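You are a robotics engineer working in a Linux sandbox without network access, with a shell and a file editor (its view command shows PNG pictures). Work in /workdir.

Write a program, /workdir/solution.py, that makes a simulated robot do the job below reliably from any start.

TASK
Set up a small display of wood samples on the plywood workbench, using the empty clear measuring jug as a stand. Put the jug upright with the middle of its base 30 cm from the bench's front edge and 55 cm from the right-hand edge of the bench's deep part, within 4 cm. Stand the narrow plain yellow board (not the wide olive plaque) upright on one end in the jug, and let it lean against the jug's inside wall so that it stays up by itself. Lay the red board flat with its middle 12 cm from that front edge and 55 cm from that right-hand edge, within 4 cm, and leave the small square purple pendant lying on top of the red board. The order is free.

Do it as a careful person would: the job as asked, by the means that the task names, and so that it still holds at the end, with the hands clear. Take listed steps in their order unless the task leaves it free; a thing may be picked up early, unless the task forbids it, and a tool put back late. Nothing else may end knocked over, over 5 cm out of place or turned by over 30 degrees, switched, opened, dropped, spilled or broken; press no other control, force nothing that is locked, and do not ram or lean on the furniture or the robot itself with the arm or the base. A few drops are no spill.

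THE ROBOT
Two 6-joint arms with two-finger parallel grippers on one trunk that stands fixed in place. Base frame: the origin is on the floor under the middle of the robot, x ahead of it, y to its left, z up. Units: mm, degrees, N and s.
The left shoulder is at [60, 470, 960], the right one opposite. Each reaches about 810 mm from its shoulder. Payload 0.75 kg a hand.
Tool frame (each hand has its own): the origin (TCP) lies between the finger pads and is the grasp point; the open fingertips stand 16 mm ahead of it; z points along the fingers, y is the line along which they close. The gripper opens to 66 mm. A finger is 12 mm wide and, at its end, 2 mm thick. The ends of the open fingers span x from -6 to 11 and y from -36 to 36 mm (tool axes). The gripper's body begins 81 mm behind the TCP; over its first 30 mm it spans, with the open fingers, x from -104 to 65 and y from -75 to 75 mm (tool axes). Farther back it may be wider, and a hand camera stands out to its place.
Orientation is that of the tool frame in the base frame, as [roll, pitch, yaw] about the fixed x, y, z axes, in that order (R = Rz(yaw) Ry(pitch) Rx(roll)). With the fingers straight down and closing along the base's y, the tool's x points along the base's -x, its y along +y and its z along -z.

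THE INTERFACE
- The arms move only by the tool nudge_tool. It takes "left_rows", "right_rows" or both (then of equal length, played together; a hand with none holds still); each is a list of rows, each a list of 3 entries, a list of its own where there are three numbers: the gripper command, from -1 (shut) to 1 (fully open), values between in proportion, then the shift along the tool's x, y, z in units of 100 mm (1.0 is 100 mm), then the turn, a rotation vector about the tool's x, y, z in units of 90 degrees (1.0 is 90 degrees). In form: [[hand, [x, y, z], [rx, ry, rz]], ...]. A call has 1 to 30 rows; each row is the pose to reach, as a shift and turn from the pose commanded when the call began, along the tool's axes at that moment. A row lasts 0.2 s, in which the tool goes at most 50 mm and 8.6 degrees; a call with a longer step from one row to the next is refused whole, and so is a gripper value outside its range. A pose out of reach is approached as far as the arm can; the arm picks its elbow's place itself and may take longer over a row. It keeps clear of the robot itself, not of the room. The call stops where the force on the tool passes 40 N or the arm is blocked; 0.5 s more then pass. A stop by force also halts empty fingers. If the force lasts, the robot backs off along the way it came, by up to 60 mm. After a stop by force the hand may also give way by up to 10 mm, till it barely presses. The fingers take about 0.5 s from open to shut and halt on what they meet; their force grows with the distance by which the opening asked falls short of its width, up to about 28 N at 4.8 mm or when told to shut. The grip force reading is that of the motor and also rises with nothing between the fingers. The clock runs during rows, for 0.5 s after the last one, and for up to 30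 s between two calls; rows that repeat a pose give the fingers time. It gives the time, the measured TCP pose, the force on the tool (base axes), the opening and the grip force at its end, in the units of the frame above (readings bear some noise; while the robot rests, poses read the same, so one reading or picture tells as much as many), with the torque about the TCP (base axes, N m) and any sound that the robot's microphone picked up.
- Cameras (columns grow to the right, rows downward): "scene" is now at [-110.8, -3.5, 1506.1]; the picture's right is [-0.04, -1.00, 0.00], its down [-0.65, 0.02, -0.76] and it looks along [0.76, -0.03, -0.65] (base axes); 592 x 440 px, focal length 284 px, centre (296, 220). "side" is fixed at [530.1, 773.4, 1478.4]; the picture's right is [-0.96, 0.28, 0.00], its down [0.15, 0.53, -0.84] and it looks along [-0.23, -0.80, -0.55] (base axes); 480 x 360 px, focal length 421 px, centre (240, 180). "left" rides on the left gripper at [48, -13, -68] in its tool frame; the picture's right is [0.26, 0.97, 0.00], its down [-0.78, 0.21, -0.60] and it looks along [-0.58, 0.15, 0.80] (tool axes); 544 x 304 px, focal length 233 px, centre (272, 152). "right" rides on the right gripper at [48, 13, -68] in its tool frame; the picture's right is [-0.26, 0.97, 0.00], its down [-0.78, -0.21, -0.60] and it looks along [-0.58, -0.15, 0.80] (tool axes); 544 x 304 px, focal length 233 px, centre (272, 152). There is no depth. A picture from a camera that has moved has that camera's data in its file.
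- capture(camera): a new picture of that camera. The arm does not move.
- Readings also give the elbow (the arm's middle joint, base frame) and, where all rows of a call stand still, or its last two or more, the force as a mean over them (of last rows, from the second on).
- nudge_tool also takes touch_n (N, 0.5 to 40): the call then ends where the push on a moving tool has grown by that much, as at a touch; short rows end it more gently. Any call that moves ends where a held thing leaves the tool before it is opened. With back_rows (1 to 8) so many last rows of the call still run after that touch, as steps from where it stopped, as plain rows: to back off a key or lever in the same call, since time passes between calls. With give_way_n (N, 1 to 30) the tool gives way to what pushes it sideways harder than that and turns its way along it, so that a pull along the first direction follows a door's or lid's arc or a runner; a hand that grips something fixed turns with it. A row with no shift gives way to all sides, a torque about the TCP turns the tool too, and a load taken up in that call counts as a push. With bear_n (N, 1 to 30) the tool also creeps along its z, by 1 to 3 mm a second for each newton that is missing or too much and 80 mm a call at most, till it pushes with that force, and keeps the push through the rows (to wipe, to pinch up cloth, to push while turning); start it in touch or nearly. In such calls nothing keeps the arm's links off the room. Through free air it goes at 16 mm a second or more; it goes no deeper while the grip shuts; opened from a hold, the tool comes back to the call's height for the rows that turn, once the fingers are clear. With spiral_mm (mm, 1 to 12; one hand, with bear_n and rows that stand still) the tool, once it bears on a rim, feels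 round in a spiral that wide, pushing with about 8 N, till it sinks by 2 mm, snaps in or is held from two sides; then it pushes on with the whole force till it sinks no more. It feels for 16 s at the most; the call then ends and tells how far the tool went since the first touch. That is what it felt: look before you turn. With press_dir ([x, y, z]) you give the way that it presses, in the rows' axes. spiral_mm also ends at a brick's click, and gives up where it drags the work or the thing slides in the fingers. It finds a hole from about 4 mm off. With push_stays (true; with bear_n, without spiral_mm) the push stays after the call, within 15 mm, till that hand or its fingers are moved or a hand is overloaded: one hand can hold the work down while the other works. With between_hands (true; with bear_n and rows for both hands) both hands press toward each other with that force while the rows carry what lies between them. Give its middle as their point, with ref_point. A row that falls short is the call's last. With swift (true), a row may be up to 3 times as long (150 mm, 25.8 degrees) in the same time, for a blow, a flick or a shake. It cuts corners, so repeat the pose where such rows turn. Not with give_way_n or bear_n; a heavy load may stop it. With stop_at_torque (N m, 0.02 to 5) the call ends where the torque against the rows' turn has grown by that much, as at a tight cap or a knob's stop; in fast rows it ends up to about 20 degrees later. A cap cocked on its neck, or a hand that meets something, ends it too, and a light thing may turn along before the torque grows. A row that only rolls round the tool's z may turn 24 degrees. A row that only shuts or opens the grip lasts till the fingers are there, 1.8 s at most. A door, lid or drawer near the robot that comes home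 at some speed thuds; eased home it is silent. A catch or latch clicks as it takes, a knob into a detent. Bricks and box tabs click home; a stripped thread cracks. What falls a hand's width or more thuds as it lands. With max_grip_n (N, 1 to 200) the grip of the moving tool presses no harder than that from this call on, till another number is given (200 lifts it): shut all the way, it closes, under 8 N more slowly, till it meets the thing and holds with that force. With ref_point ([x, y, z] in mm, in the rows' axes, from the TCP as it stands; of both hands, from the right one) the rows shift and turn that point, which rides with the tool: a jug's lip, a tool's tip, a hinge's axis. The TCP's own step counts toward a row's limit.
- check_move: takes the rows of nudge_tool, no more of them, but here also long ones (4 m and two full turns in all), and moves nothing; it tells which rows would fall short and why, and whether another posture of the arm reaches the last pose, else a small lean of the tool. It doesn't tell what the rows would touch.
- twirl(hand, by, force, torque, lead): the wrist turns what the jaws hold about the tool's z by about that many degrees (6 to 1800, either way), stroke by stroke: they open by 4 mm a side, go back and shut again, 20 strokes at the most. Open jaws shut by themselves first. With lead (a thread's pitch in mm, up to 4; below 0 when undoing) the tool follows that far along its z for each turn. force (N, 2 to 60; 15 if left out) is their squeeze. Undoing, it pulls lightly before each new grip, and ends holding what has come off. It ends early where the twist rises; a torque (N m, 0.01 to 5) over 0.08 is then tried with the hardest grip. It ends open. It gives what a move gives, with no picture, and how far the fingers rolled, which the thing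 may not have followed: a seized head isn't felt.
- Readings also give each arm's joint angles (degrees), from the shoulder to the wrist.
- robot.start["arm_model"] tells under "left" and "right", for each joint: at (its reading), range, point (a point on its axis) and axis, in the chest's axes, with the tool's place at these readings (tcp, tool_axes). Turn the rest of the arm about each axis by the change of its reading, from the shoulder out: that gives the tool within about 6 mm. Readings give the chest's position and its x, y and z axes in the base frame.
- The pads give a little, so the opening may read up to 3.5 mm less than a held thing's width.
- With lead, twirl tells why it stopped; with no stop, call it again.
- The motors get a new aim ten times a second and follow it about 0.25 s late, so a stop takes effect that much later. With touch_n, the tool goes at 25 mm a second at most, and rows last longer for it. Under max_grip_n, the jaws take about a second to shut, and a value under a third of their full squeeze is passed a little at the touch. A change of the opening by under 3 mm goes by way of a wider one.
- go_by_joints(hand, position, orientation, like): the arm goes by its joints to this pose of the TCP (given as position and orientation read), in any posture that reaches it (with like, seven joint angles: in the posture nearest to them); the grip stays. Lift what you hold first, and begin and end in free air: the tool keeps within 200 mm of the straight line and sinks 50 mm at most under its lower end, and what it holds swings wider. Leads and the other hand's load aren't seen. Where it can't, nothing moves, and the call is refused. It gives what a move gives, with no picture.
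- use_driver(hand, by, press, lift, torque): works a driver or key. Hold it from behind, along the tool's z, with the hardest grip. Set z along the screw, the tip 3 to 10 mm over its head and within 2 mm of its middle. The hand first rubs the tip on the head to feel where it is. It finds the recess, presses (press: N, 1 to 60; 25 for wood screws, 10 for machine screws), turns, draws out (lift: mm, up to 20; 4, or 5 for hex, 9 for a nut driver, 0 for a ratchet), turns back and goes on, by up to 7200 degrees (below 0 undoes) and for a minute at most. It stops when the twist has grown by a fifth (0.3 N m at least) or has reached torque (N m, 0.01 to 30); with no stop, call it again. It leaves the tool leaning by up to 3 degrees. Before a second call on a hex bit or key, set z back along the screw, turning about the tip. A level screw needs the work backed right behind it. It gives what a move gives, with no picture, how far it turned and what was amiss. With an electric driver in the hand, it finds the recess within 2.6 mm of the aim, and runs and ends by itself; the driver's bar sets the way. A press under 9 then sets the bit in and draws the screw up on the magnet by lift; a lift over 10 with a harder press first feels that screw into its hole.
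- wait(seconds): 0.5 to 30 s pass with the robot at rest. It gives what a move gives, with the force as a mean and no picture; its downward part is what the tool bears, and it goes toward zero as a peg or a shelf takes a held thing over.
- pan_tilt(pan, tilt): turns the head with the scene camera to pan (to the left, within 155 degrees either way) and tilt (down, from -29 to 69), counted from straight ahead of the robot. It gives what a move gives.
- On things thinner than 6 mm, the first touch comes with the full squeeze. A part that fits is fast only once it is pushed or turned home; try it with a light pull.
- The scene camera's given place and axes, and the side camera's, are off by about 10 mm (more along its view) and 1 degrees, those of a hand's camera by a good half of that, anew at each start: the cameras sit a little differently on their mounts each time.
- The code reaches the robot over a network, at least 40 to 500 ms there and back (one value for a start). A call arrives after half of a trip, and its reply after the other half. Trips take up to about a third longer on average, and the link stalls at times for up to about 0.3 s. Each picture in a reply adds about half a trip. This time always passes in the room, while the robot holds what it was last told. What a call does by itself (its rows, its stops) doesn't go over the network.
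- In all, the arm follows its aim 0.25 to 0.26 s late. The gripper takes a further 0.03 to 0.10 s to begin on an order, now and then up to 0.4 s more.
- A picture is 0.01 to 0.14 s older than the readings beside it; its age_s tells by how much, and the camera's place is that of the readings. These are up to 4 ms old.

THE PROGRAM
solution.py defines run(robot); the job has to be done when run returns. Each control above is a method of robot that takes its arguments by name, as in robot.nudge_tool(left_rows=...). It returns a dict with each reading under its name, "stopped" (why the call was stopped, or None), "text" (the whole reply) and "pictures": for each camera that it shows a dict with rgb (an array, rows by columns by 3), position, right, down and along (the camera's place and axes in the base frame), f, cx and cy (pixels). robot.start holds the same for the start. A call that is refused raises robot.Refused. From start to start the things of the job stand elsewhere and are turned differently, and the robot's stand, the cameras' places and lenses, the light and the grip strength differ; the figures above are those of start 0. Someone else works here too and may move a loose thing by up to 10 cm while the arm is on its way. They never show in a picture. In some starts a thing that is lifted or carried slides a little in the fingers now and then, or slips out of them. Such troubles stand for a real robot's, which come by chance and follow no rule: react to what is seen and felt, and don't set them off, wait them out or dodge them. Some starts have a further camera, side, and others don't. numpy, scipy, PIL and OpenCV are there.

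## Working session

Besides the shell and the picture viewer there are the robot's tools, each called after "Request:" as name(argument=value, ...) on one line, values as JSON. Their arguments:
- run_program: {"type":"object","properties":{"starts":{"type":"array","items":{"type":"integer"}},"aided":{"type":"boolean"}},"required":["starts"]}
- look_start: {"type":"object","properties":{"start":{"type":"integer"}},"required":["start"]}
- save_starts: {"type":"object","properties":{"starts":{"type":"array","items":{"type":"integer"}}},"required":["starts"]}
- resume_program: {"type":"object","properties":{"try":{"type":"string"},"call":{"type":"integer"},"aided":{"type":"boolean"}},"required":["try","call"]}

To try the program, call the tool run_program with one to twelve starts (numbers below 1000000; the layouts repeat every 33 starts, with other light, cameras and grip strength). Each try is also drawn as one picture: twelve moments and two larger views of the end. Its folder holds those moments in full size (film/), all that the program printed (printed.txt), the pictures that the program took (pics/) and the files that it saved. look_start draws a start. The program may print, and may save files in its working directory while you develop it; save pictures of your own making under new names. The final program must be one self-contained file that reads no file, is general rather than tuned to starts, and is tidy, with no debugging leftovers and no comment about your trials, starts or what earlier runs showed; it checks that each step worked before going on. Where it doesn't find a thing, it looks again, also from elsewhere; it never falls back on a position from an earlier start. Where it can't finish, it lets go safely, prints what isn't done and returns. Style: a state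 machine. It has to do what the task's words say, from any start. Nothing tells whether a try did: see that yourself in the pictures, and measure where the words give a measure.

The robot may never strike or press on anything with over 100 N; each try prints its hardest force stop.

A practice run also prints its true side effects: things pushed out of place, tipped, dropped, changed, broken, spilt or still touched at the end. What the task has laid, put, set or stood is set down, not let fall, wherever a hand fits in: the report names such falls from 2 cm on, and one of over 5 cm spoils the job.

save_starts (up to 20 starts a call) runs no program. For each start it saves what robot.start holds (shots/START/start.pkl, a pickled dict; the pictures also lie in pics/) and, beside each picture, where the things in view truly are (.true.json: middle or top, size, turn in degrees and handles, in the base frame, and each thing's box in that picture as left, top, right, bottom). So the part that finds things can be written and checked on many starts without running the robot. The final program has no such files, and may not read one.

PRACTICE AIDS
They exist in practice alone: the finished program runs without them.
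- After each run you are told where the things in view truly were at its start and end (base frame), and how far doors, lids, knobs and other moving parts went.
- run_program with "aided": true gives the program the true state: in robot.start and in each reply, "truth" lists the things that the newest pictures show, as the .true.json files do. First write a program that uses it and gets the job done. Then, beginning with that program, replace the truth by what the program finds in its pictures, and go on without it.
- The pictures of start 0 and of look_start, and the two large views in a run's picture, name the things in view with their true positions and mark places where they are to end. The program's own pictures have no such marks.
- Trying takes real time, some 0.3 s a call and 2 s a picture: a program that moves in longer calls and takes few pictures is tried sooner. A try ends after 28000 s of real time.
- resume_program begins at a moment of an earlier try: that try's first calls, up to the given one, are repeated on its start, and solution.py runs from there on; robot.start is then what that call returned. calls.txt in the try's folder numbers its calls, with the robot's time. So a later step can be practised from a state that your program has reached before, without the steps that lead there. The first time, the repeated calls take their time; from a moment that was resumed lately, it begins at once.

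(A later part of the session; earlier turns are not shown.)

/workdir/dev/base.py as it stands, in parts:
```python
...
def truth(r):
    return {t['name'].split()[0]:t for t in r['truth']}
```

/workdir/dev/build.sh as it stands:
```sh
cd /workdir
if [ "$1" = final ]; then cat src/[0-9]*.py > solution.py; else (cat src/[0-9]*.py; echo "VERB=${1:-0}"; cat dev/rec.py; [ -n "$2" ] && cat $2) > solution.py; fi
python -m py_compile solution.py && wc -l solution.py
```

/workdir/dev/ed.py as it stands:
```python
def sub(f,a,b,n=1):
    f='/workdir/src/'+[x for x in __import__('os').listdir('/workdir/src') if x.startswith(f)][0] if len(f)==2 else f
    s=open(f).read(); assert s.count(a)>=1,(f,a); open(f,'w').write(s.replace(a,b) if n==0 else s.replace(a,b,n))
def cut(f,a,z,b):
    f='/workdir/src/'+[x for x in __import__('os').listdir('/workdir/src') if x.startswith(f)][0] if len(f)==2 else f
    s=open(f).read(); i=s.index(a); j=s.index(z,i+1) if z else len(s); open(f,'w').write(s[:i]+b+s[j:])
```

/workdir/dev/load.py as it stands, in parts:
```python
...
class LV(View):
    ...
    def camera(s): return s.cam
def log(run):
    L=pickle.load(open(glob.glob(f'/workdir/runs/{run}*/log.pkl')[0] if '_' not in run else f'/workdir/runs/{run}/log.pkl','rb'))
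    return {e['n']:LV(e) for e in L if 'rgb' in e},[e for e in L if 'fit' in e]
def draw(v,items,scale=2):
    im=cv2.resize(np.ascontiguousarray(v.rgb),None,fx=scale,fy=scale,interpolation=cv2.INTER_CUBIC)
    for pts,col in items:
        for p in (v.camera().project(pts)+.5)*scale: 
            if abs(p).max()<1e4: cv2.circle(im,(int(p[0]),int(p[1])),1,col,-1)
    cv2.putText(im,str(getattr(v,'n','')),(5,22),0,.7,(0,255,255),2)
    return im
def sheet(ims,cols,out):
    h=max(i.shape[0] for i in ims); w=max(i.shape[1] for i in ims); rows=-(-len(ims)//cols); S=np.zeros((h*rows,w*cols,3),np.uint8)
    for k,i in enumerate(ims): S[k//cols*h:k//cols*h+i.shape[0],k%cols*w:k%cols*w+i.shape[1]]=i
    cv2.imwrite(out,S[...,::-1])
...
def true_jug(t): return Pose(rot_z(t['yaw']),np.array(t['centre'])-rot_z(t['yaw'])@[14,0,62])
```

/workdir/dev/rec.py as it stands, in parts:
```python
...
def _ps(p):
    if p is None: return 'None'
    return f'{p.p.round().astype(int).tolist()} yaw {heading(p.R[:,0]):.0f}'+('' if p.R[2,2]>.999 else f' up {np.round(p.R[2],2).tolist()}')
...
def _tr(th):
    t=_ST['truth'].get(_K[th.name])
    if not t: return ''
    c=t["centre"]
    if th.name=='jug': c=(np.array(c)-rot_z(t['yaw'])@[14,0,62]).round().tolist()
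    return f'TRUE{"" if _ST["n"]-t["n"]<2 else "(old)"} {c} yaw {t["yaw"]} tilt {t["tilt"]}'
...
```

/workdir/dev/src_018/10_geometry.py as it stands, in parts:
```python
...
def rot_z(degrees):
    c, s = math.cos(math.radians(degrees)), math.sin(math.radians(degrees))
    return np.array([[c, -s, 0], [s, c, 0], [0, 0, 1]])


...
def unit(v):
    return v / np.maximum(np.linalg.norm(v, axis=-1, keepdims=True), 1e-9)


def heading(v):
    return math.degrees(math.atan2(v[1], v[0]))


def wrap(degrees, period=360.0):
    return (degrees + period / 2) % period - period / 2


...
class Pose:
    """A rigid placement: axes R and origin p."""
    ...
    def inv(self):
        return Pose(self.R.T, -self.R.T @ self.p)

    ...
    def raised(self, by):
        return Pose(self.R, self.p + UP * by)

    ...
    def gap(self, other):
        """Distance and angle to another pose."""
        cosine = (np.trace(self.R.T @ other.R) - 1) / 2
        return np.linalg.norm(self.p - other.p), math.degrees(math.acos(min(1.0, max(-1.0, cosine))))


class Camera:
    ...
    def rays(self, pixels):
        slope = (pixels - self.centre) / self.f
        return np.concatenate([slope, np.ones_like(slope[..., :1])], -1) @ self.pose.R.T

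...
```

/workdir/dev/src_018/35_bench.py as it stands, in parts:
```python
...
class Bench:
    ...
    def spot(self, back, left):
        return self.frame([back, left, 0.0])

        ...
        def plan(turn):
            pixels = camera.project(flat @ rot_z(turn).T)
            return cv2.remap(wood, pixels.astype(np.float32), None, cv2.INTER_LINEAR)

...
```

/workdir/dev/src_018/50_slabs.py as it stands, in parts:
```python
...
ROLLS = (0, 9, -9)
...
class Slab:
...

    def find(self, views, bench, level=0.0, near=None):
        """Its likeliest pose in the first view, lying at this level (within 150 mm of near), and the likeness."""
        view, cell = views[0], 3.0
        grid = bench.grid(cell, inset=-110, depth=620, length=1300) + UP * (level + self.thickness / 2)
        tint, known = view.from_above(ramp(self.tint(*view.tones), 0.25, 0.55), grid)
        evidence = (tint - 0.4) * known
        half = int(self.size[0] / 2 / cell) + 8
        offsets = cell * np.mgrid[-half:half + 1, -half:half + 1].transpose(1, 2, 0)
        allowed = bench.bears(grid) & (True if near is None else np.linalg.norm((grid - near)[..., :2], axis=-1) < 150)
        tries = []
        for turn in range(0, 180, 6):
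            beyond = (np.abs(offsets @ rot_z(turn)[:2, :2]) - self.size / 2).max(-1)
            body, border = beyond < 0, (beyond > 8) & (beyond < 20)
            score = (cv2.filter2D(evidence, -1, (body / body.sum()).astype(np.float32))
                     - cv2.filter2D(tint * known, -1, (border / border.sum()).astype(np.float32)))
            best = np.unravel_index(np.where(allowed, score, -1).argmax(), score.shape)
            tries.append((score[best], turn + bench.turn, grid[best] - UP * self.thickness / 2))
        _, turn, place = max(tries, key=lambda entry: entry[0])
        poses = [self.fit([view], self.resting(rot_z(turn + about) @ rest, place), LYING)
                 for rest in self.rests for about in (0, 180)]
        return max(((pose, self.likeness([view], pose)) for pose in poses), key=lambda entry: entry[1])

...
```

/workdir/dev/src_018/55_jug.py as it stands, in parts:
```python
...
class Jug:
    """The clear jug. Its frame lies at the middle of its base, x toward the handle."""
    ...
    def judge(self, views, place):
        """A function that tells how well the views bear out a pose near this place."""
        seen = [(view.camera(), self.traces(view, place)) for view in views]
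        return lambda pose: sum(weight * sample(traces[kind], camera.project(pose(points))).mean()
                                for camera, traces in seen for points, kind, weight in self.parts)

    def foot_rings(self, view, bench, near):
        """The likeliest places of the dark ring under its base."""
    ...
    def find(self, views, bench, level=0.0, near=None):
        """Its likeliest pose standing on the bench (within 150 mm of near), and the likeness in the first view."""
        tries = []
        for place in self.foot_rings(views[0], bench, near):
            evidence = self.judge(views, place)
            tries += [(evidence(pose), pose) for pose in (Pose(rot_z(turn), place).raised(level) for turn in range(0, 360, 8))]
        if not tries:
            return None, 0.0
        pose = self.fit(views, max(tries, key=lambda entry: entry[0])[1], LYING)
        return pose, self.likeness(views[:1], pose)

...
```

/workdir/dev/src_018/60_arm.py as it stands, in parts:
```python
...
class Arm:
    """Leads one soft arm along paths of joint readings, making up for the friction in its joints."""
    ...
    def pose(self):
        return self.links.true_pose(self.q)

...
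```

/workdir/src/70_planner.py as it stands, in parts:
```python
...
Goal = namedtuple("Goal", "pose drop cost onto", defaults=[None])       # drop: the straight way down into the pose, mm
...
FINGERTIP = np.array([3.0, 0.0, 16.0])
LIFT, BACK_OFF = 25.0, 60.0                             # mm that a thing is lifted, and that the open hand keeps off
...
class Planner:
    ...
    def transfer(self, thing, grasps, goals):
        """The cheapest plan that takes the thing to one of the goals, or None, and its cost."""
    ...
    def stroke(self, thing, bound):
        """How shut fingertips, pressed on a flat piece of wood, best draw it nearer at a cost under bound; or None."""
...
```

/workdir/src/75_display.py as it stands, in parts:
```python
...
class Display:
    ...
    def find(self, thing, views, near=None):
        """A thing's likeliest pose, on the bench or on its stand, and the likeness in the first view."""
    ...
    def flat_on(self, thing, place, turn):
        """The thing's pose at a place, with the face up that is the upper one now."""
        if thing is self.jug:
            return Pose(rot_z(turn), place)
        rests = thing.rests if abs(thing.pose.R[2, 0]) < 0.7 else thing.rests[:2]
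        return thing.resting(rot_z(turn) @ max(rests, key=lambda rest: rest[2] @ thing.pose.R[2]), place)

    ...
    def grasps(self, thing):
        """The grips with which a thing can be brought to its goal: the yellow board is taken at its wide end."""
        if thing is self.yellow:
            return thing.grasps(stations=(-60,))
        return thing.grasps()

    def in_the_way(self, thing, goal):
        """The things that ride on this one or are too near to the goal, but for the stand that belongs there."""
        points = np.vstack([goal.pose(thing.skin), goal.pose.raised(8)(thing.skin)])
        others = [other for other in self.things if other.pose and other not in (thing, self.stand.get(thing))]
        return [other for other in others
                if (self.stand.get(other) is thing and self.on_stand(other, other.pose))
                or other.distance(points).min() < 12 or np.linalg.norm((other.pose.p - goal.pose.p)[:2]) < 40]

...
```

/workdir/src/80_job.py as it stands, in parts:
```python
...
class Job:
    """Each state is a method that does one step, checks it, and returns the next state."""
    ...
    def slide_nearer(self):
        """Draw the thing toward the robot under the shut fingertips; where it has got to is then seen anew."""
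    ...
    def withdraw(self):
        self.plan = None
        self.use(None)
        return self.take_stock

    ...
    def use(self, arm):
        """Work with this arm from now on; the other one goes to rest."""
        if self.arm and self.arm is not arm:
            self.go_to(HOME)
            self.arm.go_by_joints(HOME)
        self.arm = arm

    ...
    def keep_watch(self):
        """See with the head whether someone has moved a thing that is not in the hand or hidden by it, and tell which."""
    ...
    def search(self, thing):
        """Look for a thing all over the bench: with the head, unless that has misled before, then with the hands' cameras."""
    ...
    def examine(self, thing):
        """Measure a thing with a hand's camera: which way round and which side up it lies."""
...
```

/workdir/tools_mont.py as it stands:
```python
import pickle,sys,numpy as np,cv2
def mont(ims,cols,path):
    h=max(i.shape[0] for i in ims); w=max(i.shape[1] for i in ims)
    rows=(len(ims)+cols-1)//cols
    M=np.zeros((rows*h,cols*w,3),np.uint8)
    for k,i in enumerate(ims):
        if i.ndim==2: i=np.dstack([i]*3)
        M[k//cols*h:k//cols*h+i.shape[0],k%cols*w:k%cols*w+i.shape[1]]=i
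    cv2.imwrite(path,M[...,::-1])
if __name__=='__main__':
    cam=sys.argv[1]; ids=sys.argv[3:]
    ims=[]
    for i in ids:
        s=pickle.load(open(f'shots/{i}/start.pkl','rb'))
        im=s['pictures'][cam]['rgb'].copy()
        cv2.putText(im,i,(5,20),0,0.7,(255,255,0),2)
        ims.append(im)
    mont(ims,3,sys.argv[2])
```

Request:
run_program(starts=[35,33,52,3], aided=true)

```text
start 35: the program ran to its end; ended at 978 s after 423 calls; force stops 0; side effects: none; picture: runs/020_start35/film.png
truly, at the start (base frame, mm): measuring jug middle [480.0, 156.0, 962.0], turned -90.0 degrees; workbench top [590.0, 163.0, 900.0], turned -90.0 degrees; yellow hardwood offcut middle [584.0, -124.0, 909.0], turned -12.0 degrees; red hardwood offcut middle [390.0, -259.0, 908.0], turned -31.0 degrees; purple pendant blank middle [401.0, 321.0, 904.0], turned -100.0 degrees; blue six-sided coaster middle [565.0, 530.0, 905.0], turned -75.0 degrees; round amber coaster middle [555.0, 735.0, 905.0], turned -20.0 degrees
truly, at the end (base frame, mm): measuring jug middle [533.0, 51.0, 962.0], turned -79.0 degrees; workbench top [590.0, 163.0, 900.0], turned -90.0 degrees; yellow hardwood offcut middle [522.0, 78.0, 979.0], turned -14.0 degrees; red hardwood offcut middle [346.0, 63.0, 908.0], turned -98.0 degrees; purple pendant blank middle [348.0, 65.0, 920.0], turned -135.0 degrees; blue six-sided coaster middle [565.0, 530.0, 905.0], turned -75.0 degrees; round amber coaster middle [555.0, 735.0, 905.0], turned -20.0 degrees
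truly, parts that move: blue scale tare button slides from 0 (shut) to 2 (open) mm: -0 at the start, -0 to -0 on the way, -0 at the end; pink scale power button slides from 0 (shut) to 2 (open) mm: -0 at the start, -0 to -0 on the way, -0 at the end
STAGE 13.458538015593561 [545, -150, 909] yaw -57
STAGE push
   slide 127 yellow board right [ 509.9 -159.5  931. ] [86.4 59.6  0. ] None TRUE [520.0, -155.0, 909.0] yaw -56.0 tilt 0
   slid TRUE [531.0, -150.0, 909.0] yaw -51.0 tilt 0
STAGED 137 TRUE [531.0, -150.0, 909.0] yaw -51.0 tilt 0
   track yellow board 138 head 0.87 shift 92 vis 1.00 [541, -143, 909] yaw -51 TRUE [531.0, -150.0, 909.0] yaw -51.0 tilt 0
   watch: moved 138 ['yellow board']
[138 t392] choose jug
   plan yellow board right hold [-4.  -1.3 13.5] [0.2, 0.16, -0.97] goal [364, -101, 909] yaw -30
[191 t493] choose jug
   plan jug left hold [ -9.5 -47.9 116. ] [0.56, 0.03, -0.83] goal [533, 70, 899] yaw -60
   confirm FAIL 198 0.01 [482, 178, 899] yaw -89 TRUE [491.0, 83.0, 900.0] yaw -92.0 tilt 0
approach: the jug is no longer where it was
[198 t514] recover jug
   track jug 205 head 1.25 shift 89 vis 1.00 [495, 90, 899] yaw -93 TRUE [491.0, 83.0, 900.0] yaw -92.0 tilt 0
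   watch: moved 205 ['jug']
[205 t528] choose jug
   plan jug left hold [  3.2 -48.8 116. ] [0.54, 0.17, -0.83] goal [533, 70, 899] yaw -70
[245 t597] choose jug
[252 t621] choose yellow board
   plan yellow board left hold [-64.7  -2.3   8.1] [0.37, 0.01, -0.93] goal [533, 87, 982] yaw -67 up [-0.97, -0.05, -0.22]
[309 t731] choose yellow board
[316 t756] choose red board
   plan red board right hold [19.6 -1.3  9.6] [-0.37, -0.02, -0.93] goal [353, 69, 907] yaw -99
[363 t842] choose red board
[370 t866] choose pendant
   plan pendant left hold [-0.  3. 14.] [0.0, -0.0, -1.0] goal [353, 70, 919] yaw 0
[416 t947] choose pendant
The display is set up.
END calls 423 t 977.8 setbacks 1 cpu 199
    jug [535, 73, 899] yaw -79 TRUE [530.0, 65.0, 900.0] yaw -79.0 tilt 0
    yellow board [528, 83, 976] yaw -17 up [-0.99, -0.15, -0.0] TRUE [522.0, 78.0, 979.0] yaw -14.0 tilt 90
    red board [353, 70, 907] yaw -99 TRUE [346.0, 63.0, 908.0] yaw -98.0 tilt 0
    pendant [352, 70, 919] yaw 3 TRUE [348.0, 65.0, 920.0] yaw -135.0 tilt 0

start 33: the program ran to its end; ended at 852 s after 387 calls; force stops 0; side effects: none; picture: runs/020_start33/film.png
truly, at the start (base frame, mm): measuring jug middle [480.0, 256.0, 962.0], turned -90.0 degrees; workbench top [590.0, 263.0, 900.0], turned -90.0 degrees; yellow hardwood offcut middle [343.0, 71.0, 909.0], turned 56.0 degrees; red hardwood offcut middle [350.0, -268.0, 908.0], turned -154.0 degrees; purple pendant blank middle [349.0, 345.0, 904.0], turned -126.0 degrees
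truly, at the end (base frame, mm): measuring jug middle [536.0, 151.0, 962.0], turned -59.0 degrees; workbench top [590.0, 263.0, 900.0], turned -90.0 degrees; yellow hardwood offcut middle [517.0, 163.0, 979.0], turned 20.0 degrees; red hardwood offcut middle [347.0, 163.0, 908.0], turned -99.0 degrees; purple pendant blank middle [347.0, 162.0, 920.0], turned -148.0 degrees; blue six-sided coaster middle [565.0, 630.0, 905.0], turned -75.0 degrees
truly, parts that move: blue scale tare button slides from 0 (shut) to 2 (open) mm: -0 at the start, -0 to -0 on the way, -0 at the end; pink scale power button slides from 0 (shut) to 2 (open) mm: -0 at the start, -0 to -0 on the way, -0 at the end
STAGE 9.518715789301275 [478, -58, 909] yaw 135
   confirm FAIL 90 0.05 [343, 72, 909] yaw 56 TRUE [392.0, 28.0, 909.0] yaw 74.0 tilt 0
approach: the yellow board is no longer where it was
[90 t283] recover yellow board
STAGE push
   slide 103 yellow board right [380.    8.9 931.3] [58.3 87.3  0. ] None TRUE [392.0, 28.0, 909.0] yaw 74.0 tilt 0
   slid TRUE [388.0, 22.0, 909.0] yaw 74.0 tilt 0
STAGED 114 TRUE [388.0, 22.0, 909.0] yaw 74.0 tilt 0
   track yellow board 115 head 0.89 shift 111 vis 1.00 [390, 21, 909] yaw 75 TRUE [388.0, 22.0, 909.0] yaw 74.0 tilt 0
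   watch: moved 115 ['yellow board']
[115 t349] choose jug
   plan jug left hold [ -9.  -47.9 115.3] [0.41, 0.05, -0.91] goal [528, 162, 899] yaw -60
[151 t412] choose jug
[158 t429] choose yellow board
   plan yellow board right hold [ 0.9 -0.5 11.1] [0.37, 0.01, -0.93] goal [358, -8, 909] yaw 0
[199 t512] choose yellow board
   plan yellow board left hold [-58.1  -2.2  10.2] [0.21, 0.01, -0.98] goal [534, 152, 982] yaw 97 up [-0.97, -0.05, 0.22]
   track yellow board 246 head 0.64 shift 16 vis 1.00 [527, 166, 982] yaw 24 up [-0.99, -0.12, 0.01] TRUE [517.0, 163.0, 979.0] yaw 20.0 tilt 90
   watch: moved 246 ['yellow board']
[246 t590] choose yellow board
[253 t611] choose red board
   plan red board right hold [-1.9 -2.5 11.7] [-0.21, -0.01, -0.98] goal [298, -8, 907] yaw -90
[289 t683] choose red board
   plan red board left hold [ 1.9 -2.3 11.7] [0.21, 0.01, -0.98] goal [348, 162, 907] yaw -90
[334 t747] choose red board
[341 t761] choose pendant
   plan pendant left hold [-3. -0. 14.] [0.0, 0.0, -1.0] goal [348, 163, 919] yaw 0
[380 t831] choose pendant
The display is set up.
END calls 387 t 851.9 setbacks 1 cpu 175
    jug [529, 165, 899] yaw 168 TRUE [529.0, 163.0, 900.0] yaw -59.0 tilt 0
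    yellow board [518, 161, 975] yaw 18 up [-0.98, -0.2, -0.01] TRUE [517.0, 163.0, 979.0] yaw 20.0 tilt 90
    red board [348, 163, 907] yaw -101 TRUE [347.0, 163.0, 908.0] yaw -99.0 tilt 0
    pendant [345, 163, 919] yaw -13 TRUE [347.0, 162.0, 920.0] yaw -148.0 tilt 0

start 52: the program ran to its end; ended at 864 s after 407 calls; force stops 0; side effects: none; picture: runs/020_start52/film.png
truly, at the start (base frame, mm): measuring jug middle [480.0, 156.0, 962.0], turned -90.0 degrees; workbench top [590.0, 163.0, 900.0], turned -90.0 degrees; yellow hardwood offcut middle [425.0, -91.0, 909.0], turned 1.0 degrees; red hardwood offcut middle [411.0, -347.0, 908.0], turned -100.0 degrees; purple pendant blank middle [255.0, 263.0, 904.0], turned -36.0 degrees; blue six-sided coaster middle [565.0, 530.0, 905.0], turned -75.0 degrees; round amber coaster middle [555.0, 735.0, 905.0], turned -20.0 degrees
truly, at the end (base frame, mm): measuring jug middle [537.0, 56.0, 962.0], turned -57.0 degrees; workbench top [590.0, 163.0, 900.0], turned -90.0 degrees; yellow hardwood offcut middle [523.0, 85.0, 980.0], turned -52.0 degrees; red hardwood offcut middle [343.0, 65.0, 908.0], turned -98.0 degrees; purple pendant blank middle [346.0, 65.0, 920.0], turned -46.0 degrees; blue six-sided coaster middle [565.0, 530.0, 905.0], turned -75.0 degrees; round amber coaster middle [555.0, 735.0, 905.0], turned -20.0 degrees
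truly, parts that move: blue scale tare button slides from 0 (shut) to 2 (open) mm: -0 at the start, -0 to -0 on the way, -0 at the end; pink scale power button slides from 0 (shut) to 2 (open) mm: -0 at the start, -0 to -0 on the way, -0 at the end
STAGE 8.906613814381961 [548, -153, 909] yaw -57
STAGE push
   slide 122 yellow board right [ 528.4 -163.4  931.7] [87.9 57.5  0. ] None TRUE [550.0, -155.0, 909.0] yaw -57.0 tilt 0
   slid TRUE [560.0, -151.0, 909.0] yaw -52.0 tilt 0
STAGED 132 TRUE [560.0, -151.0, 909.0] yaw -52.0 tilt 0
   track yellow board 133 head 0.87 shift 93 vis 1.00 [559, -147, 909] yaw 128 up [0.0, -0.0, -1.0] TRUE [560.0, -151.0, 909.0] yaw -52.0 tilt 0
   watch: moved 133 ['yellow board']
[133 t362] choose jug
   plan yellow board right hold [-4.6 -1.2 13.1] [0.37, 0.16, -0.92] goal [352, -104, 909] yaw -30
[187 t478] choose jug
   plan jug left hold [ -9.5 -47.9 116. ] [0.56, 0.03, -0.83] goal [521, 67, 900] yaw -60
[230 t541] choose jug
[237 t556] choose yellow board
   plan yellow board left hold [-65.1  -2.4   7.4] [0.5, 0.01, -0.87] goal [520, 86, 983] yaw -67 up [-0.97, -0.05, -0.22]
[302 t669] choose yellow board
   examine 306 left 0.72 [520, 88, 976] yaw -49 up [-0.97, -0.16, -0.18] TRUE [523.0, 85.0, 980.0] yaw -52.0 tilt 100
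[309 t687] choose red board
   plan red board right hold [19.6 -1.3  9.6] [-0.37, -0.02, -0.93] goal [341, 65, 908] yaw -99
[352 t754] choose red board
[359 t770] choose pendant
   plan pendant left hold [-0.  3. 14.] [0.0, 0.0, -1.0] goal [338, 67, 920] yaw 0
[400 t834] choose pendant
The display is set up.
END calls 407 t 864.1 setbacks 0 cpu 151
    jug [522, 73, 900] yaw -55 TRUE [529.0, 68.0, 900.0] yaw -57.0 tilt 0
    yellow board [520, 88, 976] yaw -49 up [-0.97, -0.16, -0.18] TRUE [523.0, 85.0, 980.0] yaw -52.0 tilt 100
    red board [338, 67, 908] yaw -99 TRUE [343.0, 65.0, 908.0] yaw -98.0 tilt 0
    pendant [340, 66, 920] yaw 91 TRUE [346.0, 65.0, 920.0] yaw -46.0 tilt 0

start 3: the program ran to its end; ended at 921 s after 422 calls; force stops 0; side effects: none; picture: runs/020_start3/film.png
truly, at the start (base frame, mm): measuring jug middle [530.0, 106.0, 962.0], turned -90.0 degrees; workbench top [640.0, 112.0, 900.0], turned -90.0 degrees; yellow hardwood offcut middle [483.0, -214.0, 909.0], turned 0.0 degrees; red hardwood offcut middle [370.0, -364.0, 908.0], turned 29.0 degrees; purple pendant blank middle [406.0, 269.0, 904.0], turned -109.0 degrees; blue six-sided coaster middle [615.0, 480.0, 905.0], turned -75.0 degrees
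truly, at the end (base frame, mm): measuring jug middle [589.0, -8.0, 962.0], turned -73.0 degrees; workbench top [640.0, 112.0, 900.0], turned -90.0 degrees; yellow hardwood offcut middle [579.0, -9.0, 979.0], turned 123.0 degrees; red hardwood offcut middle [398.0, 8.0, 908.0], turned 72.0 degrees; purple pendant blank middle [394.0, 7.0, 920.0], turned -134.0 degrees; blue six-sided coaster middle [615.0, 480.0, 905.0], turned -75.0 degrees; round amber coaster middle [605.0, 685.0, 905.0], turned -20.0 degrees
truly, parts that move: blue scale tare button slides from 0 (shut) to 2 (open) mm: -0 at the start, -0 to -0 on the way, -0 at the end; pink scale power button slides from 0 (shut) to 2 (open) mm: -0 at the start, -0 to -0 on the way, -0 at the end
STAGE 9.374987530808237 [582, -208, 909] yaw -63
STAGE push
   slide 130 yellow board right [ 562.1 -218.2  931.5] [93.9 47.1  0. ] None TRUE [587.0, -206.0, 909.0] yaw -62.0 tilt 0
   slid TRUE [588.0, -206.0, 909.0] yaw -62.0 tilt 0
STAGED 140 TRUE [588.0, -206.0, 909.0] yaw -62.0 tilt 0
   track yellow board 141 head 0.84 shift 102 vis 1.00 [584, -208, 909] yaw -61 TRUE [588.0, -206.0, 909.0] yaw -62.0 tilt 0
   watch: moved 141 ['yellow board']
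[141 t397] choose jug
   plan yellow board right hold [-3.  -1.4 13.5] [-0.0, 0.16, -0.99] goal [402, -158, 909] yaw -60
[195 t510] choose jug
   plan jug left hold [  2.8 -48.9 116.9] [0.74, 0.19, -0.64] goal [572, 12, 900] yaw -70
   down 239 [-4.2  2.4 15.8] [-13.8, 10.9, -8.6]
[246 t585] choose jug
[253 t601] choose yellow board
   plan yellow board right hold [-64.7  -2.3   8.1] [0.37, 0.01, -0.93] goal [572, -10, 983] yaw 73 up [-0.97, -0.05, -0.22]
[306 t704] choose yellow board
   examine 310 left 0.72 [576, -10, 978] yaw 123 up [-0.99, -0.15, -0.02] TRUE [579.0, -9.0, 979.0] yaw 123.0 tilt 90
[313 t723] choose red board
   plan red board right hold [ 0.9 -2.3 12.6] [0.37, 0.02, -0.93] goal [392, 12, 908] yaw 70
[359 t793] choose red board
[366 t811] choose pendant
   plan pendant left hold [-0.   4.7 13.6] [0.0, -0.37, -0.93] goal [389, 9, 920] yaw 0
[415 t889] choose pendant
The display is set up.
END calls 422 t 920.2 setbacks 0 cpu 152
    jug [579, 2, 900] yaw -75 TRUE [585.0, 5.0, 900.0] yaw -73.0 tilt 0
    yellow board [576, -10, 978] yaw 123 up [-0.99, -0.15, -0.02] TRUE [579.0, -9.0, 979.0] yaw 123.0 tilt 90
    red board [389, 9, 908] yaw 70 TRUE [398.0, 8.0, 908.0] yaw 72.0 tilt 0
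    pendant [387, 8, 920] yaw 1 TRUE [394.0, 7.0, 920.0] yaw -134.0 tilt 0
```

```bash
cd /workdir; sed -n 30,60p dev/load.py; python - <<'E'
exec(open('dev/load.py').read())
for run,lo,hi in (('020_start3',195,250),('020_start33',110,400)):
    print(run); last=None
    for v in log(run):
        t=v.truth.get('measuring'); p=v.poses['jug']
        s=(p and (p.p.round().tolist(),round(heading(p.R[:,0]))), t and (t['centre'],t['yaw'],t['tilt']))
        if lo<=v.n<=hi and s!=last: print(v.n,'hand' if v.tool else 'head',v.e['load'],s, v.tool and v.hold and v.e['load']=='jug' and (v.tool@v.hold.inv()).p); last=s
E
sed -n 205,245p runs/020_start3/calls.txt | tr '\n' ';'
```

```text
def log(run):
    L=pickle.load(open(glob.glob(f'/workdir/runs/{run}*/log.pkl')[0] if '_' not in run else f'/workdir/runs/{run}/log.pkl','rb'))
    return {e['n']:LV(e) for e in L if 'rgb' in e},[e for e in L if 'fit' in e]
def draw(v,items,scale=2):
    im=cv2.resize(np.ascontiguousarray(v.rgb),None,fx=scale,fy=scale,interpolation=cv2.INTER_CUBIC)
    for pts,col in items:
        for p in (v.camera().project(pts)+.5)*scale: 
            if abs(p).max()<1e4: cv2.circle(im,(int(p[0]),int(p[1])),1,col,-1)
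    cv2.putText(im,str(getattr(v,'n','')),(5,22),0,.7,(0,255,255),2)
    return im
def sheet(ims,cols,out):
    h=max(i.shape[0] for i in ims); w=max(i.shape[1] for i in ims); rows=-(-len(ims)//cols); S=np.zeros((h*rows,w*cols,3),np.uint8)
    for k,i in enumerate(ims): S[k//cols*h:k//cols*h+i.shape[0],k%cols*w:k%cols*w+i.shape[1]]=i
    cv2.imwrite(out,S[...,::-1])
def jugpts(J,p): return [(p(J.parts[k][0]),c) for k,c in ((0,(0,255,0)),(1,(0,255,255)),(3,(255,0,255)),(4,(0,0,255)))]
def true_jug(t): return Pose(rot_z(t['yaw']),np.array(t['centre'])-rot_z(t['yaw'])@[14,0,62])
020_start3
205 532.8 s nudge_tool;206 533.7 s nudge_tool;207 534.6 s nudge_tool;208 535.5 s nudge_tool;209 536.6 s wait;210 536.9 s capture;211 538.1 s nudge_tool;212 539.0 s nudge_tool;213 540.0 s nudge_tool;214 540.9 s nudge_tool;215 541.8 s nudge_tool;216 543.7 s nudge_tool;217 545.0 s nudge_tool;218 546.9 s nudge_tool;219 547.0 s capture;220 551.8 s nudge_tool;221 552.0 s capture;222 553.3 s nudge_tool;223 554.2 s nudge_tool;224 555.2 s nudge_tool;225 556.1 s nudge_tool;226 557.0 s nudge_tool;227 557.9 s nudge_tool;228 558.8 s nudge_tool;229 559.7 s nudge_tool;230 560.6 s nudge_tool;231 561.5 s nudge_tool;232 562.4 s nudge_tool;233 563.2 s nudge_tool;234 564.1 s nudge_tool;235 565.0 s nudge_tool;236 565.9 s nudge_tool;237 566.7 s nudge_tool;238 567.6 s nudge_tool;239 568.5 s nudge_tool;240 569.6 s nudge_tool;241 572.7 s nudge_tool;242 573.8 s nudge_tool;243 580.6 s nudge_tool;244 583.6 s nudge_tool;245 584.6 s go_by_joints;Traceback (most recent call last):
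  File "<stdin>", line 5, in <module>
AttributeError: 'dict' object has no attribute 'truth'
```

View /workdir/runs/020_start3/film.png

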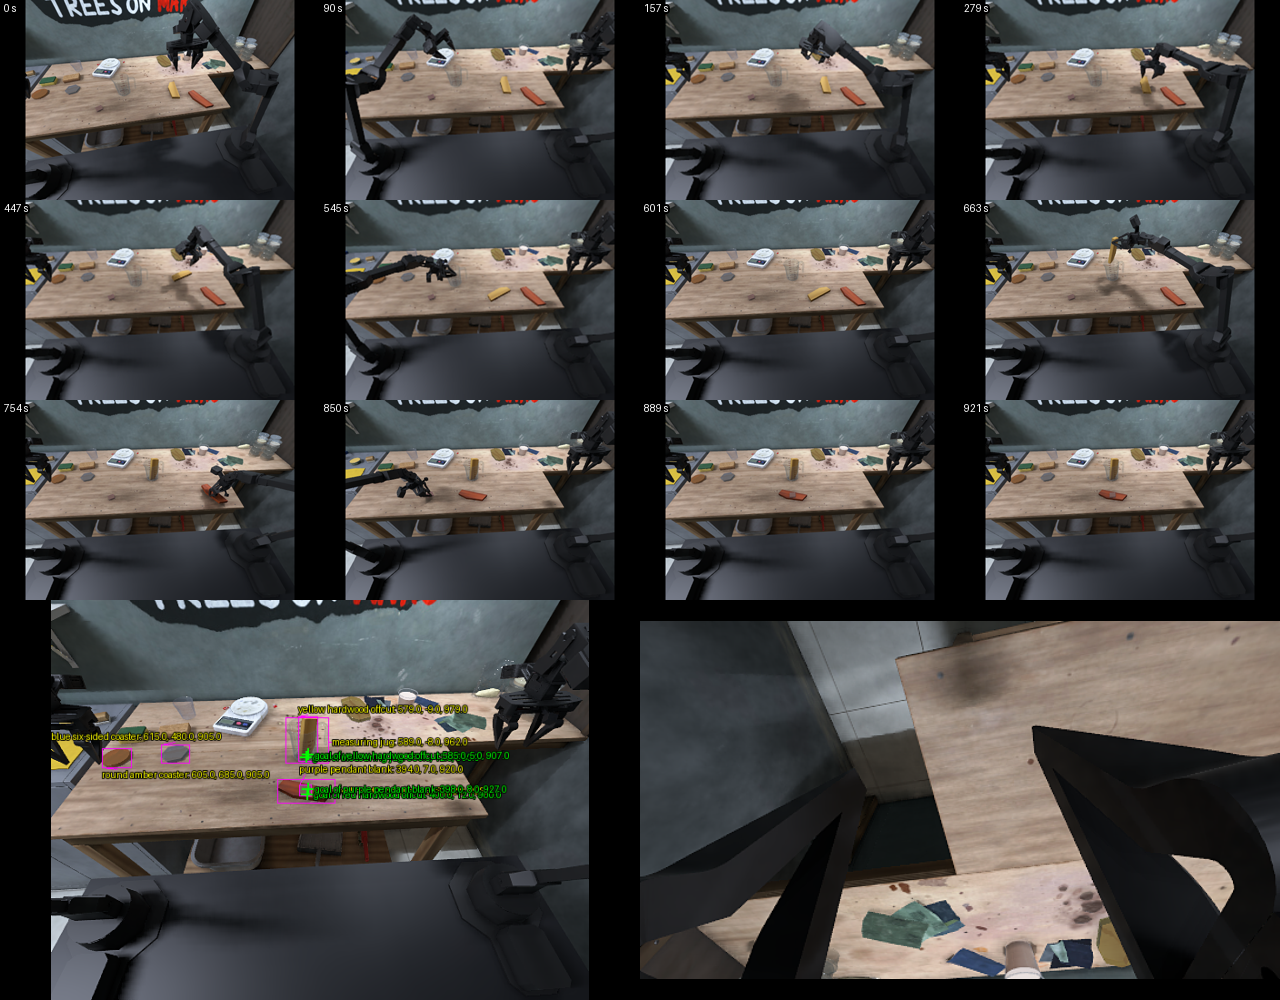

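```bash
cd /workdir; python - <<'E'
exec(open('dev/load.py').read())
for run,lo,hi in (('020_start3',195,250),('020_start33',110,400),('018_start40',140,192)):
    print(run); last=None
    for v in log(run)[0].values():
        t=v.truth.get('measuring'); p=v.poses['jug']
        s=(p and (p.p.round().tolist(),round(heading(p.R[:,0]))), t and (t['centre'],t['yaw'],t['tilt']))
        if lo<=v.n<=hi and s!=last: print(v.n,'hand' if v.tool else 'head',v.e['load'],s, v.tool and v.hold and v.e['load']=='jug' and (v.tool@v.hold.inv()).p); last=s
E
```

```text
020_start3
195 head None (([524.0, 119.0, 900.0], -90), ([530.0, 106.0, 962.0], -90.0, 0)) None
202 hand None (([523.0, 119.0, 900.0], -90), ([530.0, 106.0, 962.0], -90.0, 0)) None
210 hand None (([524.0, 118.0, 900.0], -91), ([530.0, 106.0, 962.0], -90.0, 0)) None
219 head jug (([525.0, 118.0, 900.0], -89), ([528.0, 100.0, 981.0], -90.0, 8)) None
221 head jug (([525.0, 118.0, 900.0], -89), ([587.0, -13.0, 983.0], -74.0, 9)) None
246 head None (([570.0, 13.0, 900.0], -70), ([589.0, -9.0, 962.0], -74.0, 0)) None
020_start33
115 head None (([479.0, 270.0, 899.0], -90), ([480.0, 256.0, 962.0], -90.0, 0)) None
123 hand None (([479.0, 271.0, 899.0], -89), ([480.0, 256.0, 962.0], -90.0, 0)) None
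127 hand None (([479.0, 270.0, 899.0], -90), ([480.0, 256.0, 962.0], -90.0, 0)) None
132 head jug (([479.0, 270.0, 899.0], -89), ([479.0, 258.0, 985.0], -88.0, 1)) None
134 head jug (([479.0, 270.0, 899.0], -89), ([534.0, 149.0, 991.0], -59.0, 2)) None
151 head None (([527.0, 162.0, 899.0], -60), ([536.0, 152.0, 962.0], -59.0, 0)) None
158 head None (([529.0, 165.0, 899.0], 168), ([536.0, 152.0, 962.0], -59.0, 0)) None
246 head None (([529.0, 165.0, 899.0], 168), ([536.0, 151.0, 962.0], -59.0, 0)) None
018_start40
140 head None (([517.0, 310.0, 900.0], -89), ([521.0, 293.0, 962.0], -89.0, 0)) None
147 hand None (([516.0, 311.0, 900.0], -88), ([521.0, 293.0, 962.0], -89.0, 0)) False
155 hand None (([518.0, 310.0, 900.0], -89), ([521.0, 293.0, 962.0], -89.0, 0)) False
162 head jug (([518.0, 310.0, 900.0], -88), ([519.0, 293.0, 986.0], -90.0, 1)) None
164 head jug (([518.0, 310.0, 900.0], -88), ([526.0, 154.0, 979.0], -80.0, 5)) None
186 head None (([523.0, 169.0, 900.0], -80), ([526.0, 162.0, 962.0], -81.0, 0)) None
```

```bash
cd /workdir; cat > dev/t9.py <<'E'
exec(open('dev/load.py').read())
J=Jug()
for run in sys.argv[1:]:
    V=log(run)[0]; ns=sorted(V)
    for a,b in zip(ns,ns[1:]):
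        v,h=V[a],V[b]
        if v.tool and not h.tool and b==a+1 and v.poses['jug'] is not None and not v.e['load'] and 'measuring' in v.truth:
            p=v.poses['jug']; c=v.camera()
            if np.linalg.norm(np.cross(p.p-c.pose.p,unit(c.rays(c.centre-[0,65]))))>25: continue
            T=true_jug(v.truth['measuring']); f,lk=J.find([v,h],v.bench,near=p.p)
            if f is None: print(run,a,'none'); continue
            pl=J.foot_rings(v,v.bench,p.p)[0]; ev=J.judge([v,h],f.p); ty=heading(T.R[:,0])
            E=np.array([ev(Pose(rot_z(ty+t),f.p)) for t in range(0,360,8)]); E2=np.array([ev(Pose(rot_z(ty+t),pl)) for t in range(0,360,8)])
            good=np.abs(wrap(np.arange(0,360,8)))<17
            print(run,a,f'lk {lk:.2f} err {wrap(heading(f.R[:,0])-ty):.0f} ringoff {np.linalg.norm(pl-f.p):.1f} right {E[good].max():.3f} wrong {E[~good].max():.3f} | ring right {E2[good].max():.3f} wrong {E2[~good].max():.3f}')
E
python dev/t9.py $(ls runs | grep -E '^(016|017|018|020)_') ; python - <<'E'
exec(open('/workdir/dev/load.py').read())
V=log('020_start33')[0]; ns=[n for n in V if 151<n<158]; J=Jug()
sheet([draw(V[n],[],2) for n in ns[:2]],1,'/workdir/v/a.png'); print(ns)
E
```

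```text
016_start0 83 lk 1.95 err 0 ringoff 1.2 right 0.444 wrong 0.351 | ring right 0.404 wrong 0.324
016_start1 80 lk 1.03 err 1 ringoff 0.4 right 0.242 wrong 0.197 | ring right 0.239 wrong 0.198
016_start12 84 lk 1.65 err 1 ringoff 1.6 right 0.402 wrong 0.315 | ring right 0.353 wrong 0.273
016_start2 83 lk 1.09 err 0 ringoff 0.2 right 0.259 wrong 0.202 | ring right 0.259 wrong 0.201
016_start2 96 lk 1.31 err 0 ringoff 1.1 right 0.286 wrong 0.227 | ring right 0.273 wrong 0.213
016_start5 82 lk 1.35 err 2 ringoff 1.0 right 0.326 wrong 0.259 | ring right 0.308 wrong 0.239
016_start8 85 lk 1.24 err -1 ringoff 0.7 right 0.270 wrong 0.218 | ring right 0.260 wrong 0.208
017_start11 83 lk 1.15 err -1 ringoff 1.1 right 0.278 wrong 0.223 | ring right 0.262 wrong 0.209
017_start11 125 lk 0.98 err 4 ringoff 0.9 right 0.222 wrong 0.195 | ring right 0.214 wrong 0.185
017_start13 83 lk 1.48 err 1 ringoff 1.2 right 0.332 wrong 0.270 | ring right 0.303 wrong 0.247
017_start13 122 lk 1.27 err -0 ringoff 1.3 right 0.279 wrong 0.244 | ring right 0.252 wrong 0.217
017_start14 81 lk 1.20 err 1 ringoff 1.3 right 0.292 wrong 0.236 | ring right 0.266 wrong 0.214
017_start14 124 lk 1.42 err -2 ringoff 0.7 right 0.301 wrong 0.260 | ring right 0.291 wrong 0.246
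017_start15 82 lk 1.46 err -1 ringoff 1.2 right 0.315 wrong 0.253 | ring right 0.289 wrong 0.229
017_start15 131 lk 1.31 err 1 ringoff 0.2 right 0.274 wrong 0.234 | ring right 0.274 wrong 0.234
017_start16 82 lk 1.33 err -0 ringoff 0.9 right 0.271 wrong 0.213 | ring right 0.257 wrong 0.204
017_start16 122 lk 1.16 err 3 ringoff 0.3 right 0.213 wrong 0.185 | ring right 0.211 wrong 0.184
017_start6 84 lk 1.19 err 2 ringoff 0.7 right 0.289 wrong 0.224 | ring right 0.279 wrong 0.217
017_start6 137 lk 1.60 err -0 ringoff 1.3 right 0.329 wrong 0.266 | ring right 0.299 wrong 0.234
018_start17 84 lk 1.47 err 2 ringoff 1.0 right 0.334 wrong 0.266 | ring right 0.314 wrong 0.248
018_start17 100 lk 1.22 err 0 ringoff 1.5 right 0.282 wrong 0.243 | ring right 0.249 wrong 0.211
018_start18 82 lk 0.87 err 3 ringoff 1.1 right 0.218 wrong 0.191 | ring right 0.204 wrong 0.174
018_start18 126 lk 1.53 err -1 ringoff 1.0 right 0.306 wrong 0.254 | ring right 0.275 wrong 0.238
018_start19 83 lk 0.79 err 1 ringoff 0.9 right 0.229 wrong 0.189 | ring right 0.222 wrong 0.188
018_start19 124 lk 0.82 err 3 ringoff 0.9 right 0.193 wrong 0.164 | ring right 0.190 wrong 0.160
018_start36 84 lk 1.52 err 0 ringoff 1.2 right 0.332 wrong 0.265 | ring right 0.301 wrong 0.232
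018_start36 125 lk 0.76 err 1 ringoff 0.9 right 0.184 wrong 0.158 | ring right 0.174 wrong 0.153
018_start37 82 lk 0.95 err 1 ringoff 1.5 right 0.245 wrong 0.203 | ring right 0.211 wrong 0.175
018_start37 126 lk 1.54 err 0 ringoff 1.6 right 0.314 wrong 0.256 | ring right 0.256 wrong 0.212
018_start40 83 lk 1.93 err 1 ringoff 1.6 right 0.429 wrong 0.371 | ring right 0.355 wrong 0.296
018_start40 143 lk 1.85 err 1 ringoff 1.0 right 0.413 wrong 0.352 | ring right 0.392 wrong 0.324
018_start40 189 lk 1.61 err 4 ringoff 0.9 right 0.344 wrong 0.288 | ring right 0.327 wrong 0.271
020_start3 144 lk 1.69 err -0 ringoff 0.8 right 0.371 wrong 0.293 | ring right 0.355 wrong 0.283
020_start3 198 lk 1.66 err -0 ringoff 0.4 right 0.372 wrong 0.299 | ring right 0.369 wrong 0.296
020_start3 249 lk 1.05 err -1 ringoff 0.8 right 0.249 wrong 0.211 | ring right 0.246 wrong 0.210
020_start33 118 lk 1.54 err 1 ringoff 1.5 right 0.327 wrong 0.275 | ring right 0.269 wrong 0.231
020_start33 154 lk 0.94 err -133 ringoff 1.4 right 0.201 wrong 0.202 | ring right 0.167 wrong 0.173
020_start35 141 lk 1.61 err 1 ringoff 1.2 right 0.353 wrong 0.277 | ring right 0.315 wrong 0.237
020_start35 194 lk 1.56 err 1 ringoff 1.4 right 0.344 wrong 0.269 | ring right 0.302 wrong 0.229
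020_start35 208 lk 1.80 err 2 ringoff 0.9 right 0.361 wrong 0.302 | ring right 0.337 wrong 0.279
020_start35 248 lk 1.42 err 0 ringoff 0.7 right 0.312 wrong 0.266 | ring right 0.301 wrong 0.258
020_start52 136 lk 1.16 err 0 ringoff 1.2 right 0.290 wrong 0.222 | ring right 0.271 wrong 0.205
020_start52 190 lk 1.17 err -0 ringoff 0.3 right 0.288 wrong 0.220 | ring right 0.286 wrong 0.219
020_start52 233 lk 1.01 err 2 ringoff 2.0 right 0.225 wrong 0.193 | ring right 0.181 wrong 0.161
[154, 155]
```

View /workdir/v/a.png

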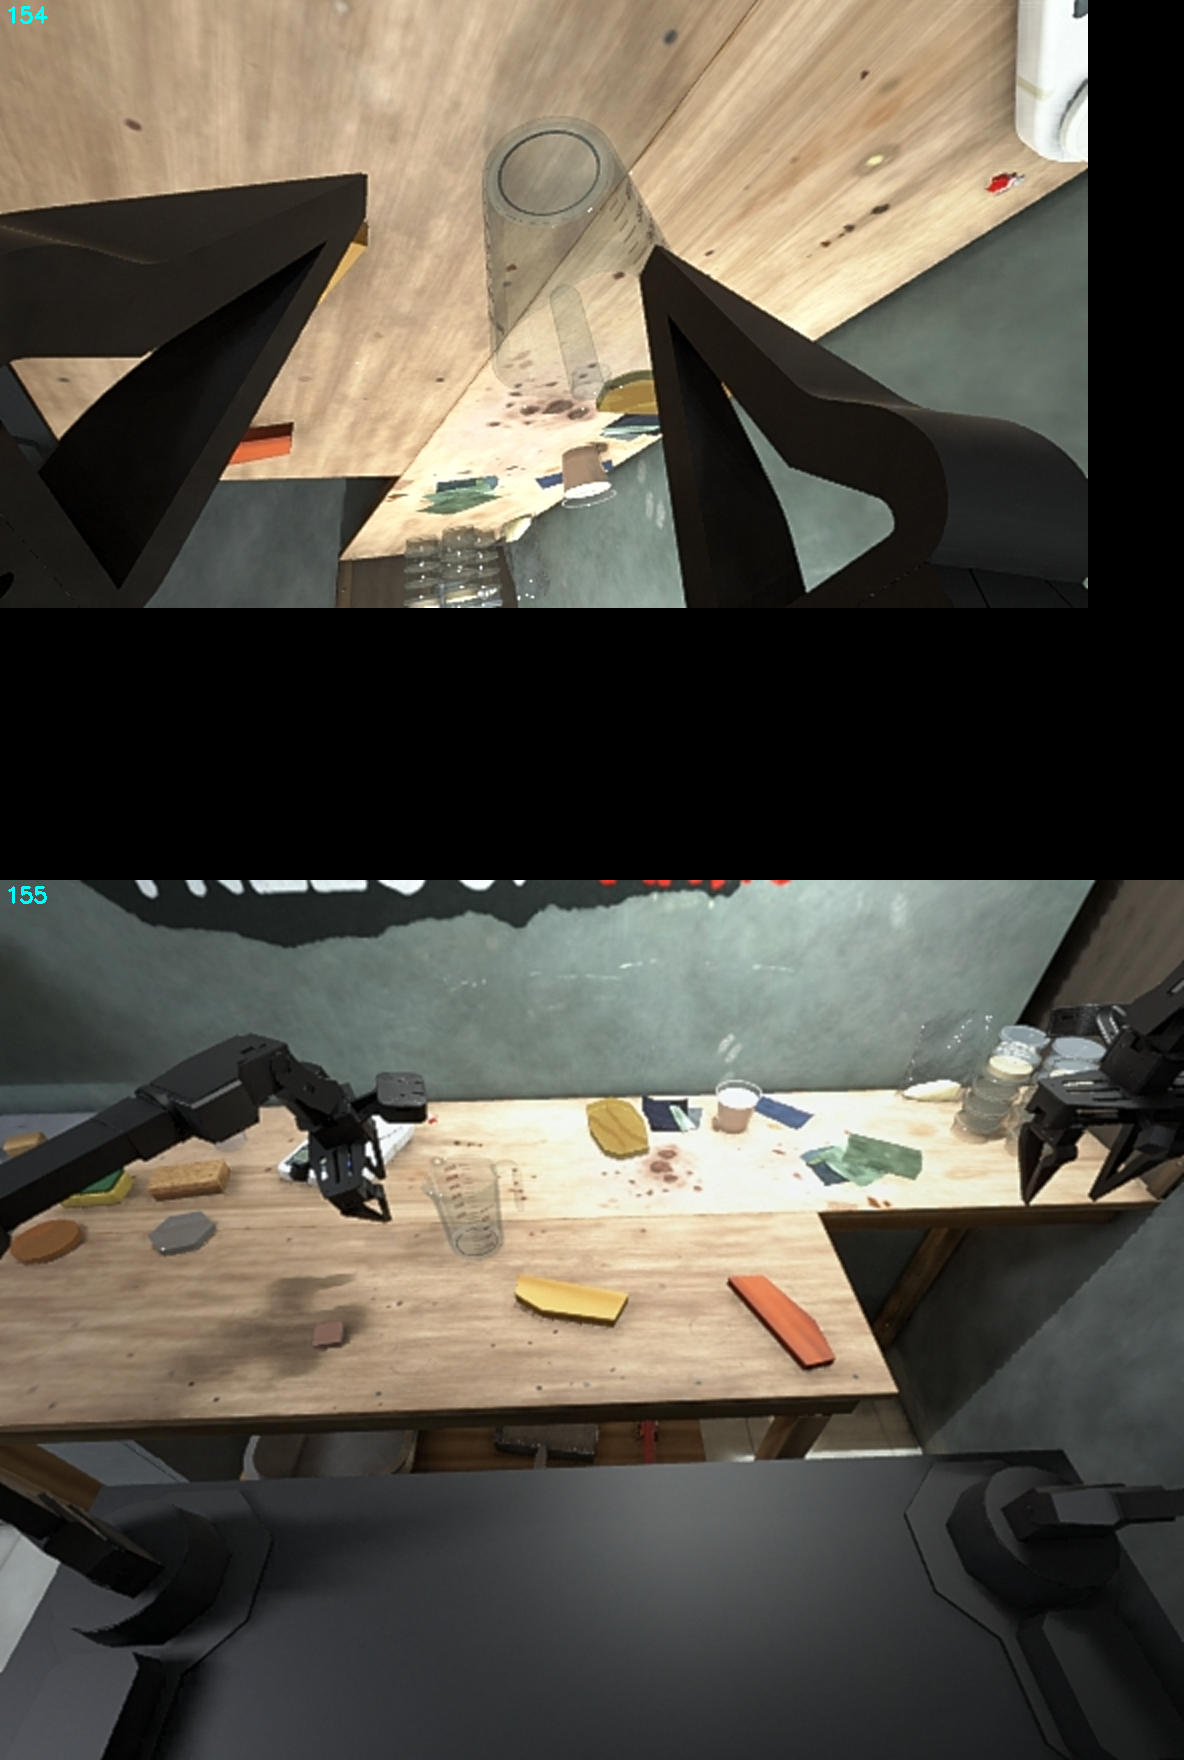

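```bash
cd /workdir; python - <<'E'
exec(open('dev/ed.py').read())
sub('55','''        """Its likeliest pose standing on the bench (within 150 mm of near), and the likeness in the first view."""
        tries = []
        for place in self.foot_rings(views[0], bench, near):
            evidence = self.judge(views, place)
            tries += [(evidence(pose), pose) for pose in (Pose(rot_z(turn), place).raised(level) for turn in range(0, 360, 8))]
''','''        """Its likeliest pose standing on the bench (within 150 mm of near), and the likeness in the first view.
        In doubt, the faint handle points where it did before."""
        tries = []
        for place in self.foot_rings(views[0], bench, near):
            evidence = self.judge(views, place)
            for pose in (Pose(rot_z(turn), place) for turn in range(0, 360, 8)):
                as_before = self.pose is not None and pose.gap(self.pose)[1] < 25
                tries.append((evidence(pose) + 0.015 * as_before, pose))
''')
sub('55','def find(self, views, bench, level=0.0, near=None):','def find(self, views, bench, near=None):')
E
cat > dev/x_drag.py <<'E'

_ts=Job.take_stock; _PH={'k':0}
def _test(j):
    D=j.display; j.thing=Y=D.yellow; P=j.planner
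    j.examine(Y); arms=P.arms; P.arms=arms[1:]; s=j.stroke=P.stroke(Y,math.inf); P.arms=arms
    if not s: print('no stroke'); return None
    f=Arm.send
    def snd(a,aims):
        k=8
        while aims:
            part,aims=aims[:k],aims[k:]
            f(a,part)
            if a.opening<10: print('  ',_ST['n'],len(part),a.pose(FINGERTIP),j.rig.readings[a.name+'_force'],_tr(Y))
    j.use(s.arm); Arm.send=snd
    try: j.slide_nearer()
    finally: Arm.send=f
    j.withdraw(); j.keep_watch(); j.examine(Y); print('after',_ps(Y.pose),_tr(Y)); j.use(None)
    return None
def take_stock(j):
    D=j.display; Y=D.yellow; P=j.planner; _PH['k']+=1
    if _PH['k']==1:
        for t in D.things: j.search(t)
        if Y.pose.p[0]<560:
            j.examine(Y); j.thing=Y; a=j.rig.arms[1]; G=[]
            for back,left in product(range(250,345,15),range(330,451,20)):
                p=j.bench.spot(back,left); o=heading(p-a.links.shoulder); d=np.linalg.norm((p-a.links.shoulder)[:2])
                for t in (90,-90):
                    g=Goal(D.flat_on(Y,p,o+t),LIFT,abs(d-600)/5+(345-back)/40)
                    if not D.in_the_way(Y,g): G.append(g)
            j.goals=sorted(G,key=lambda g:g.cost)[:30]; j.plan,c=P.transfer(Y,Y.grasps(rolls=ROLLS),j.goals); print('STAGE',c,_ps(j.plan.goal.pose)); j.use(j.plan.arm)
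            return j.approach
    j.keep_watch()
    return _test(j)
Job.take_stock=take_stock
E
bash dev/build.sh 0 dev/x_drag.py
```

```text
1922 solution.py
```

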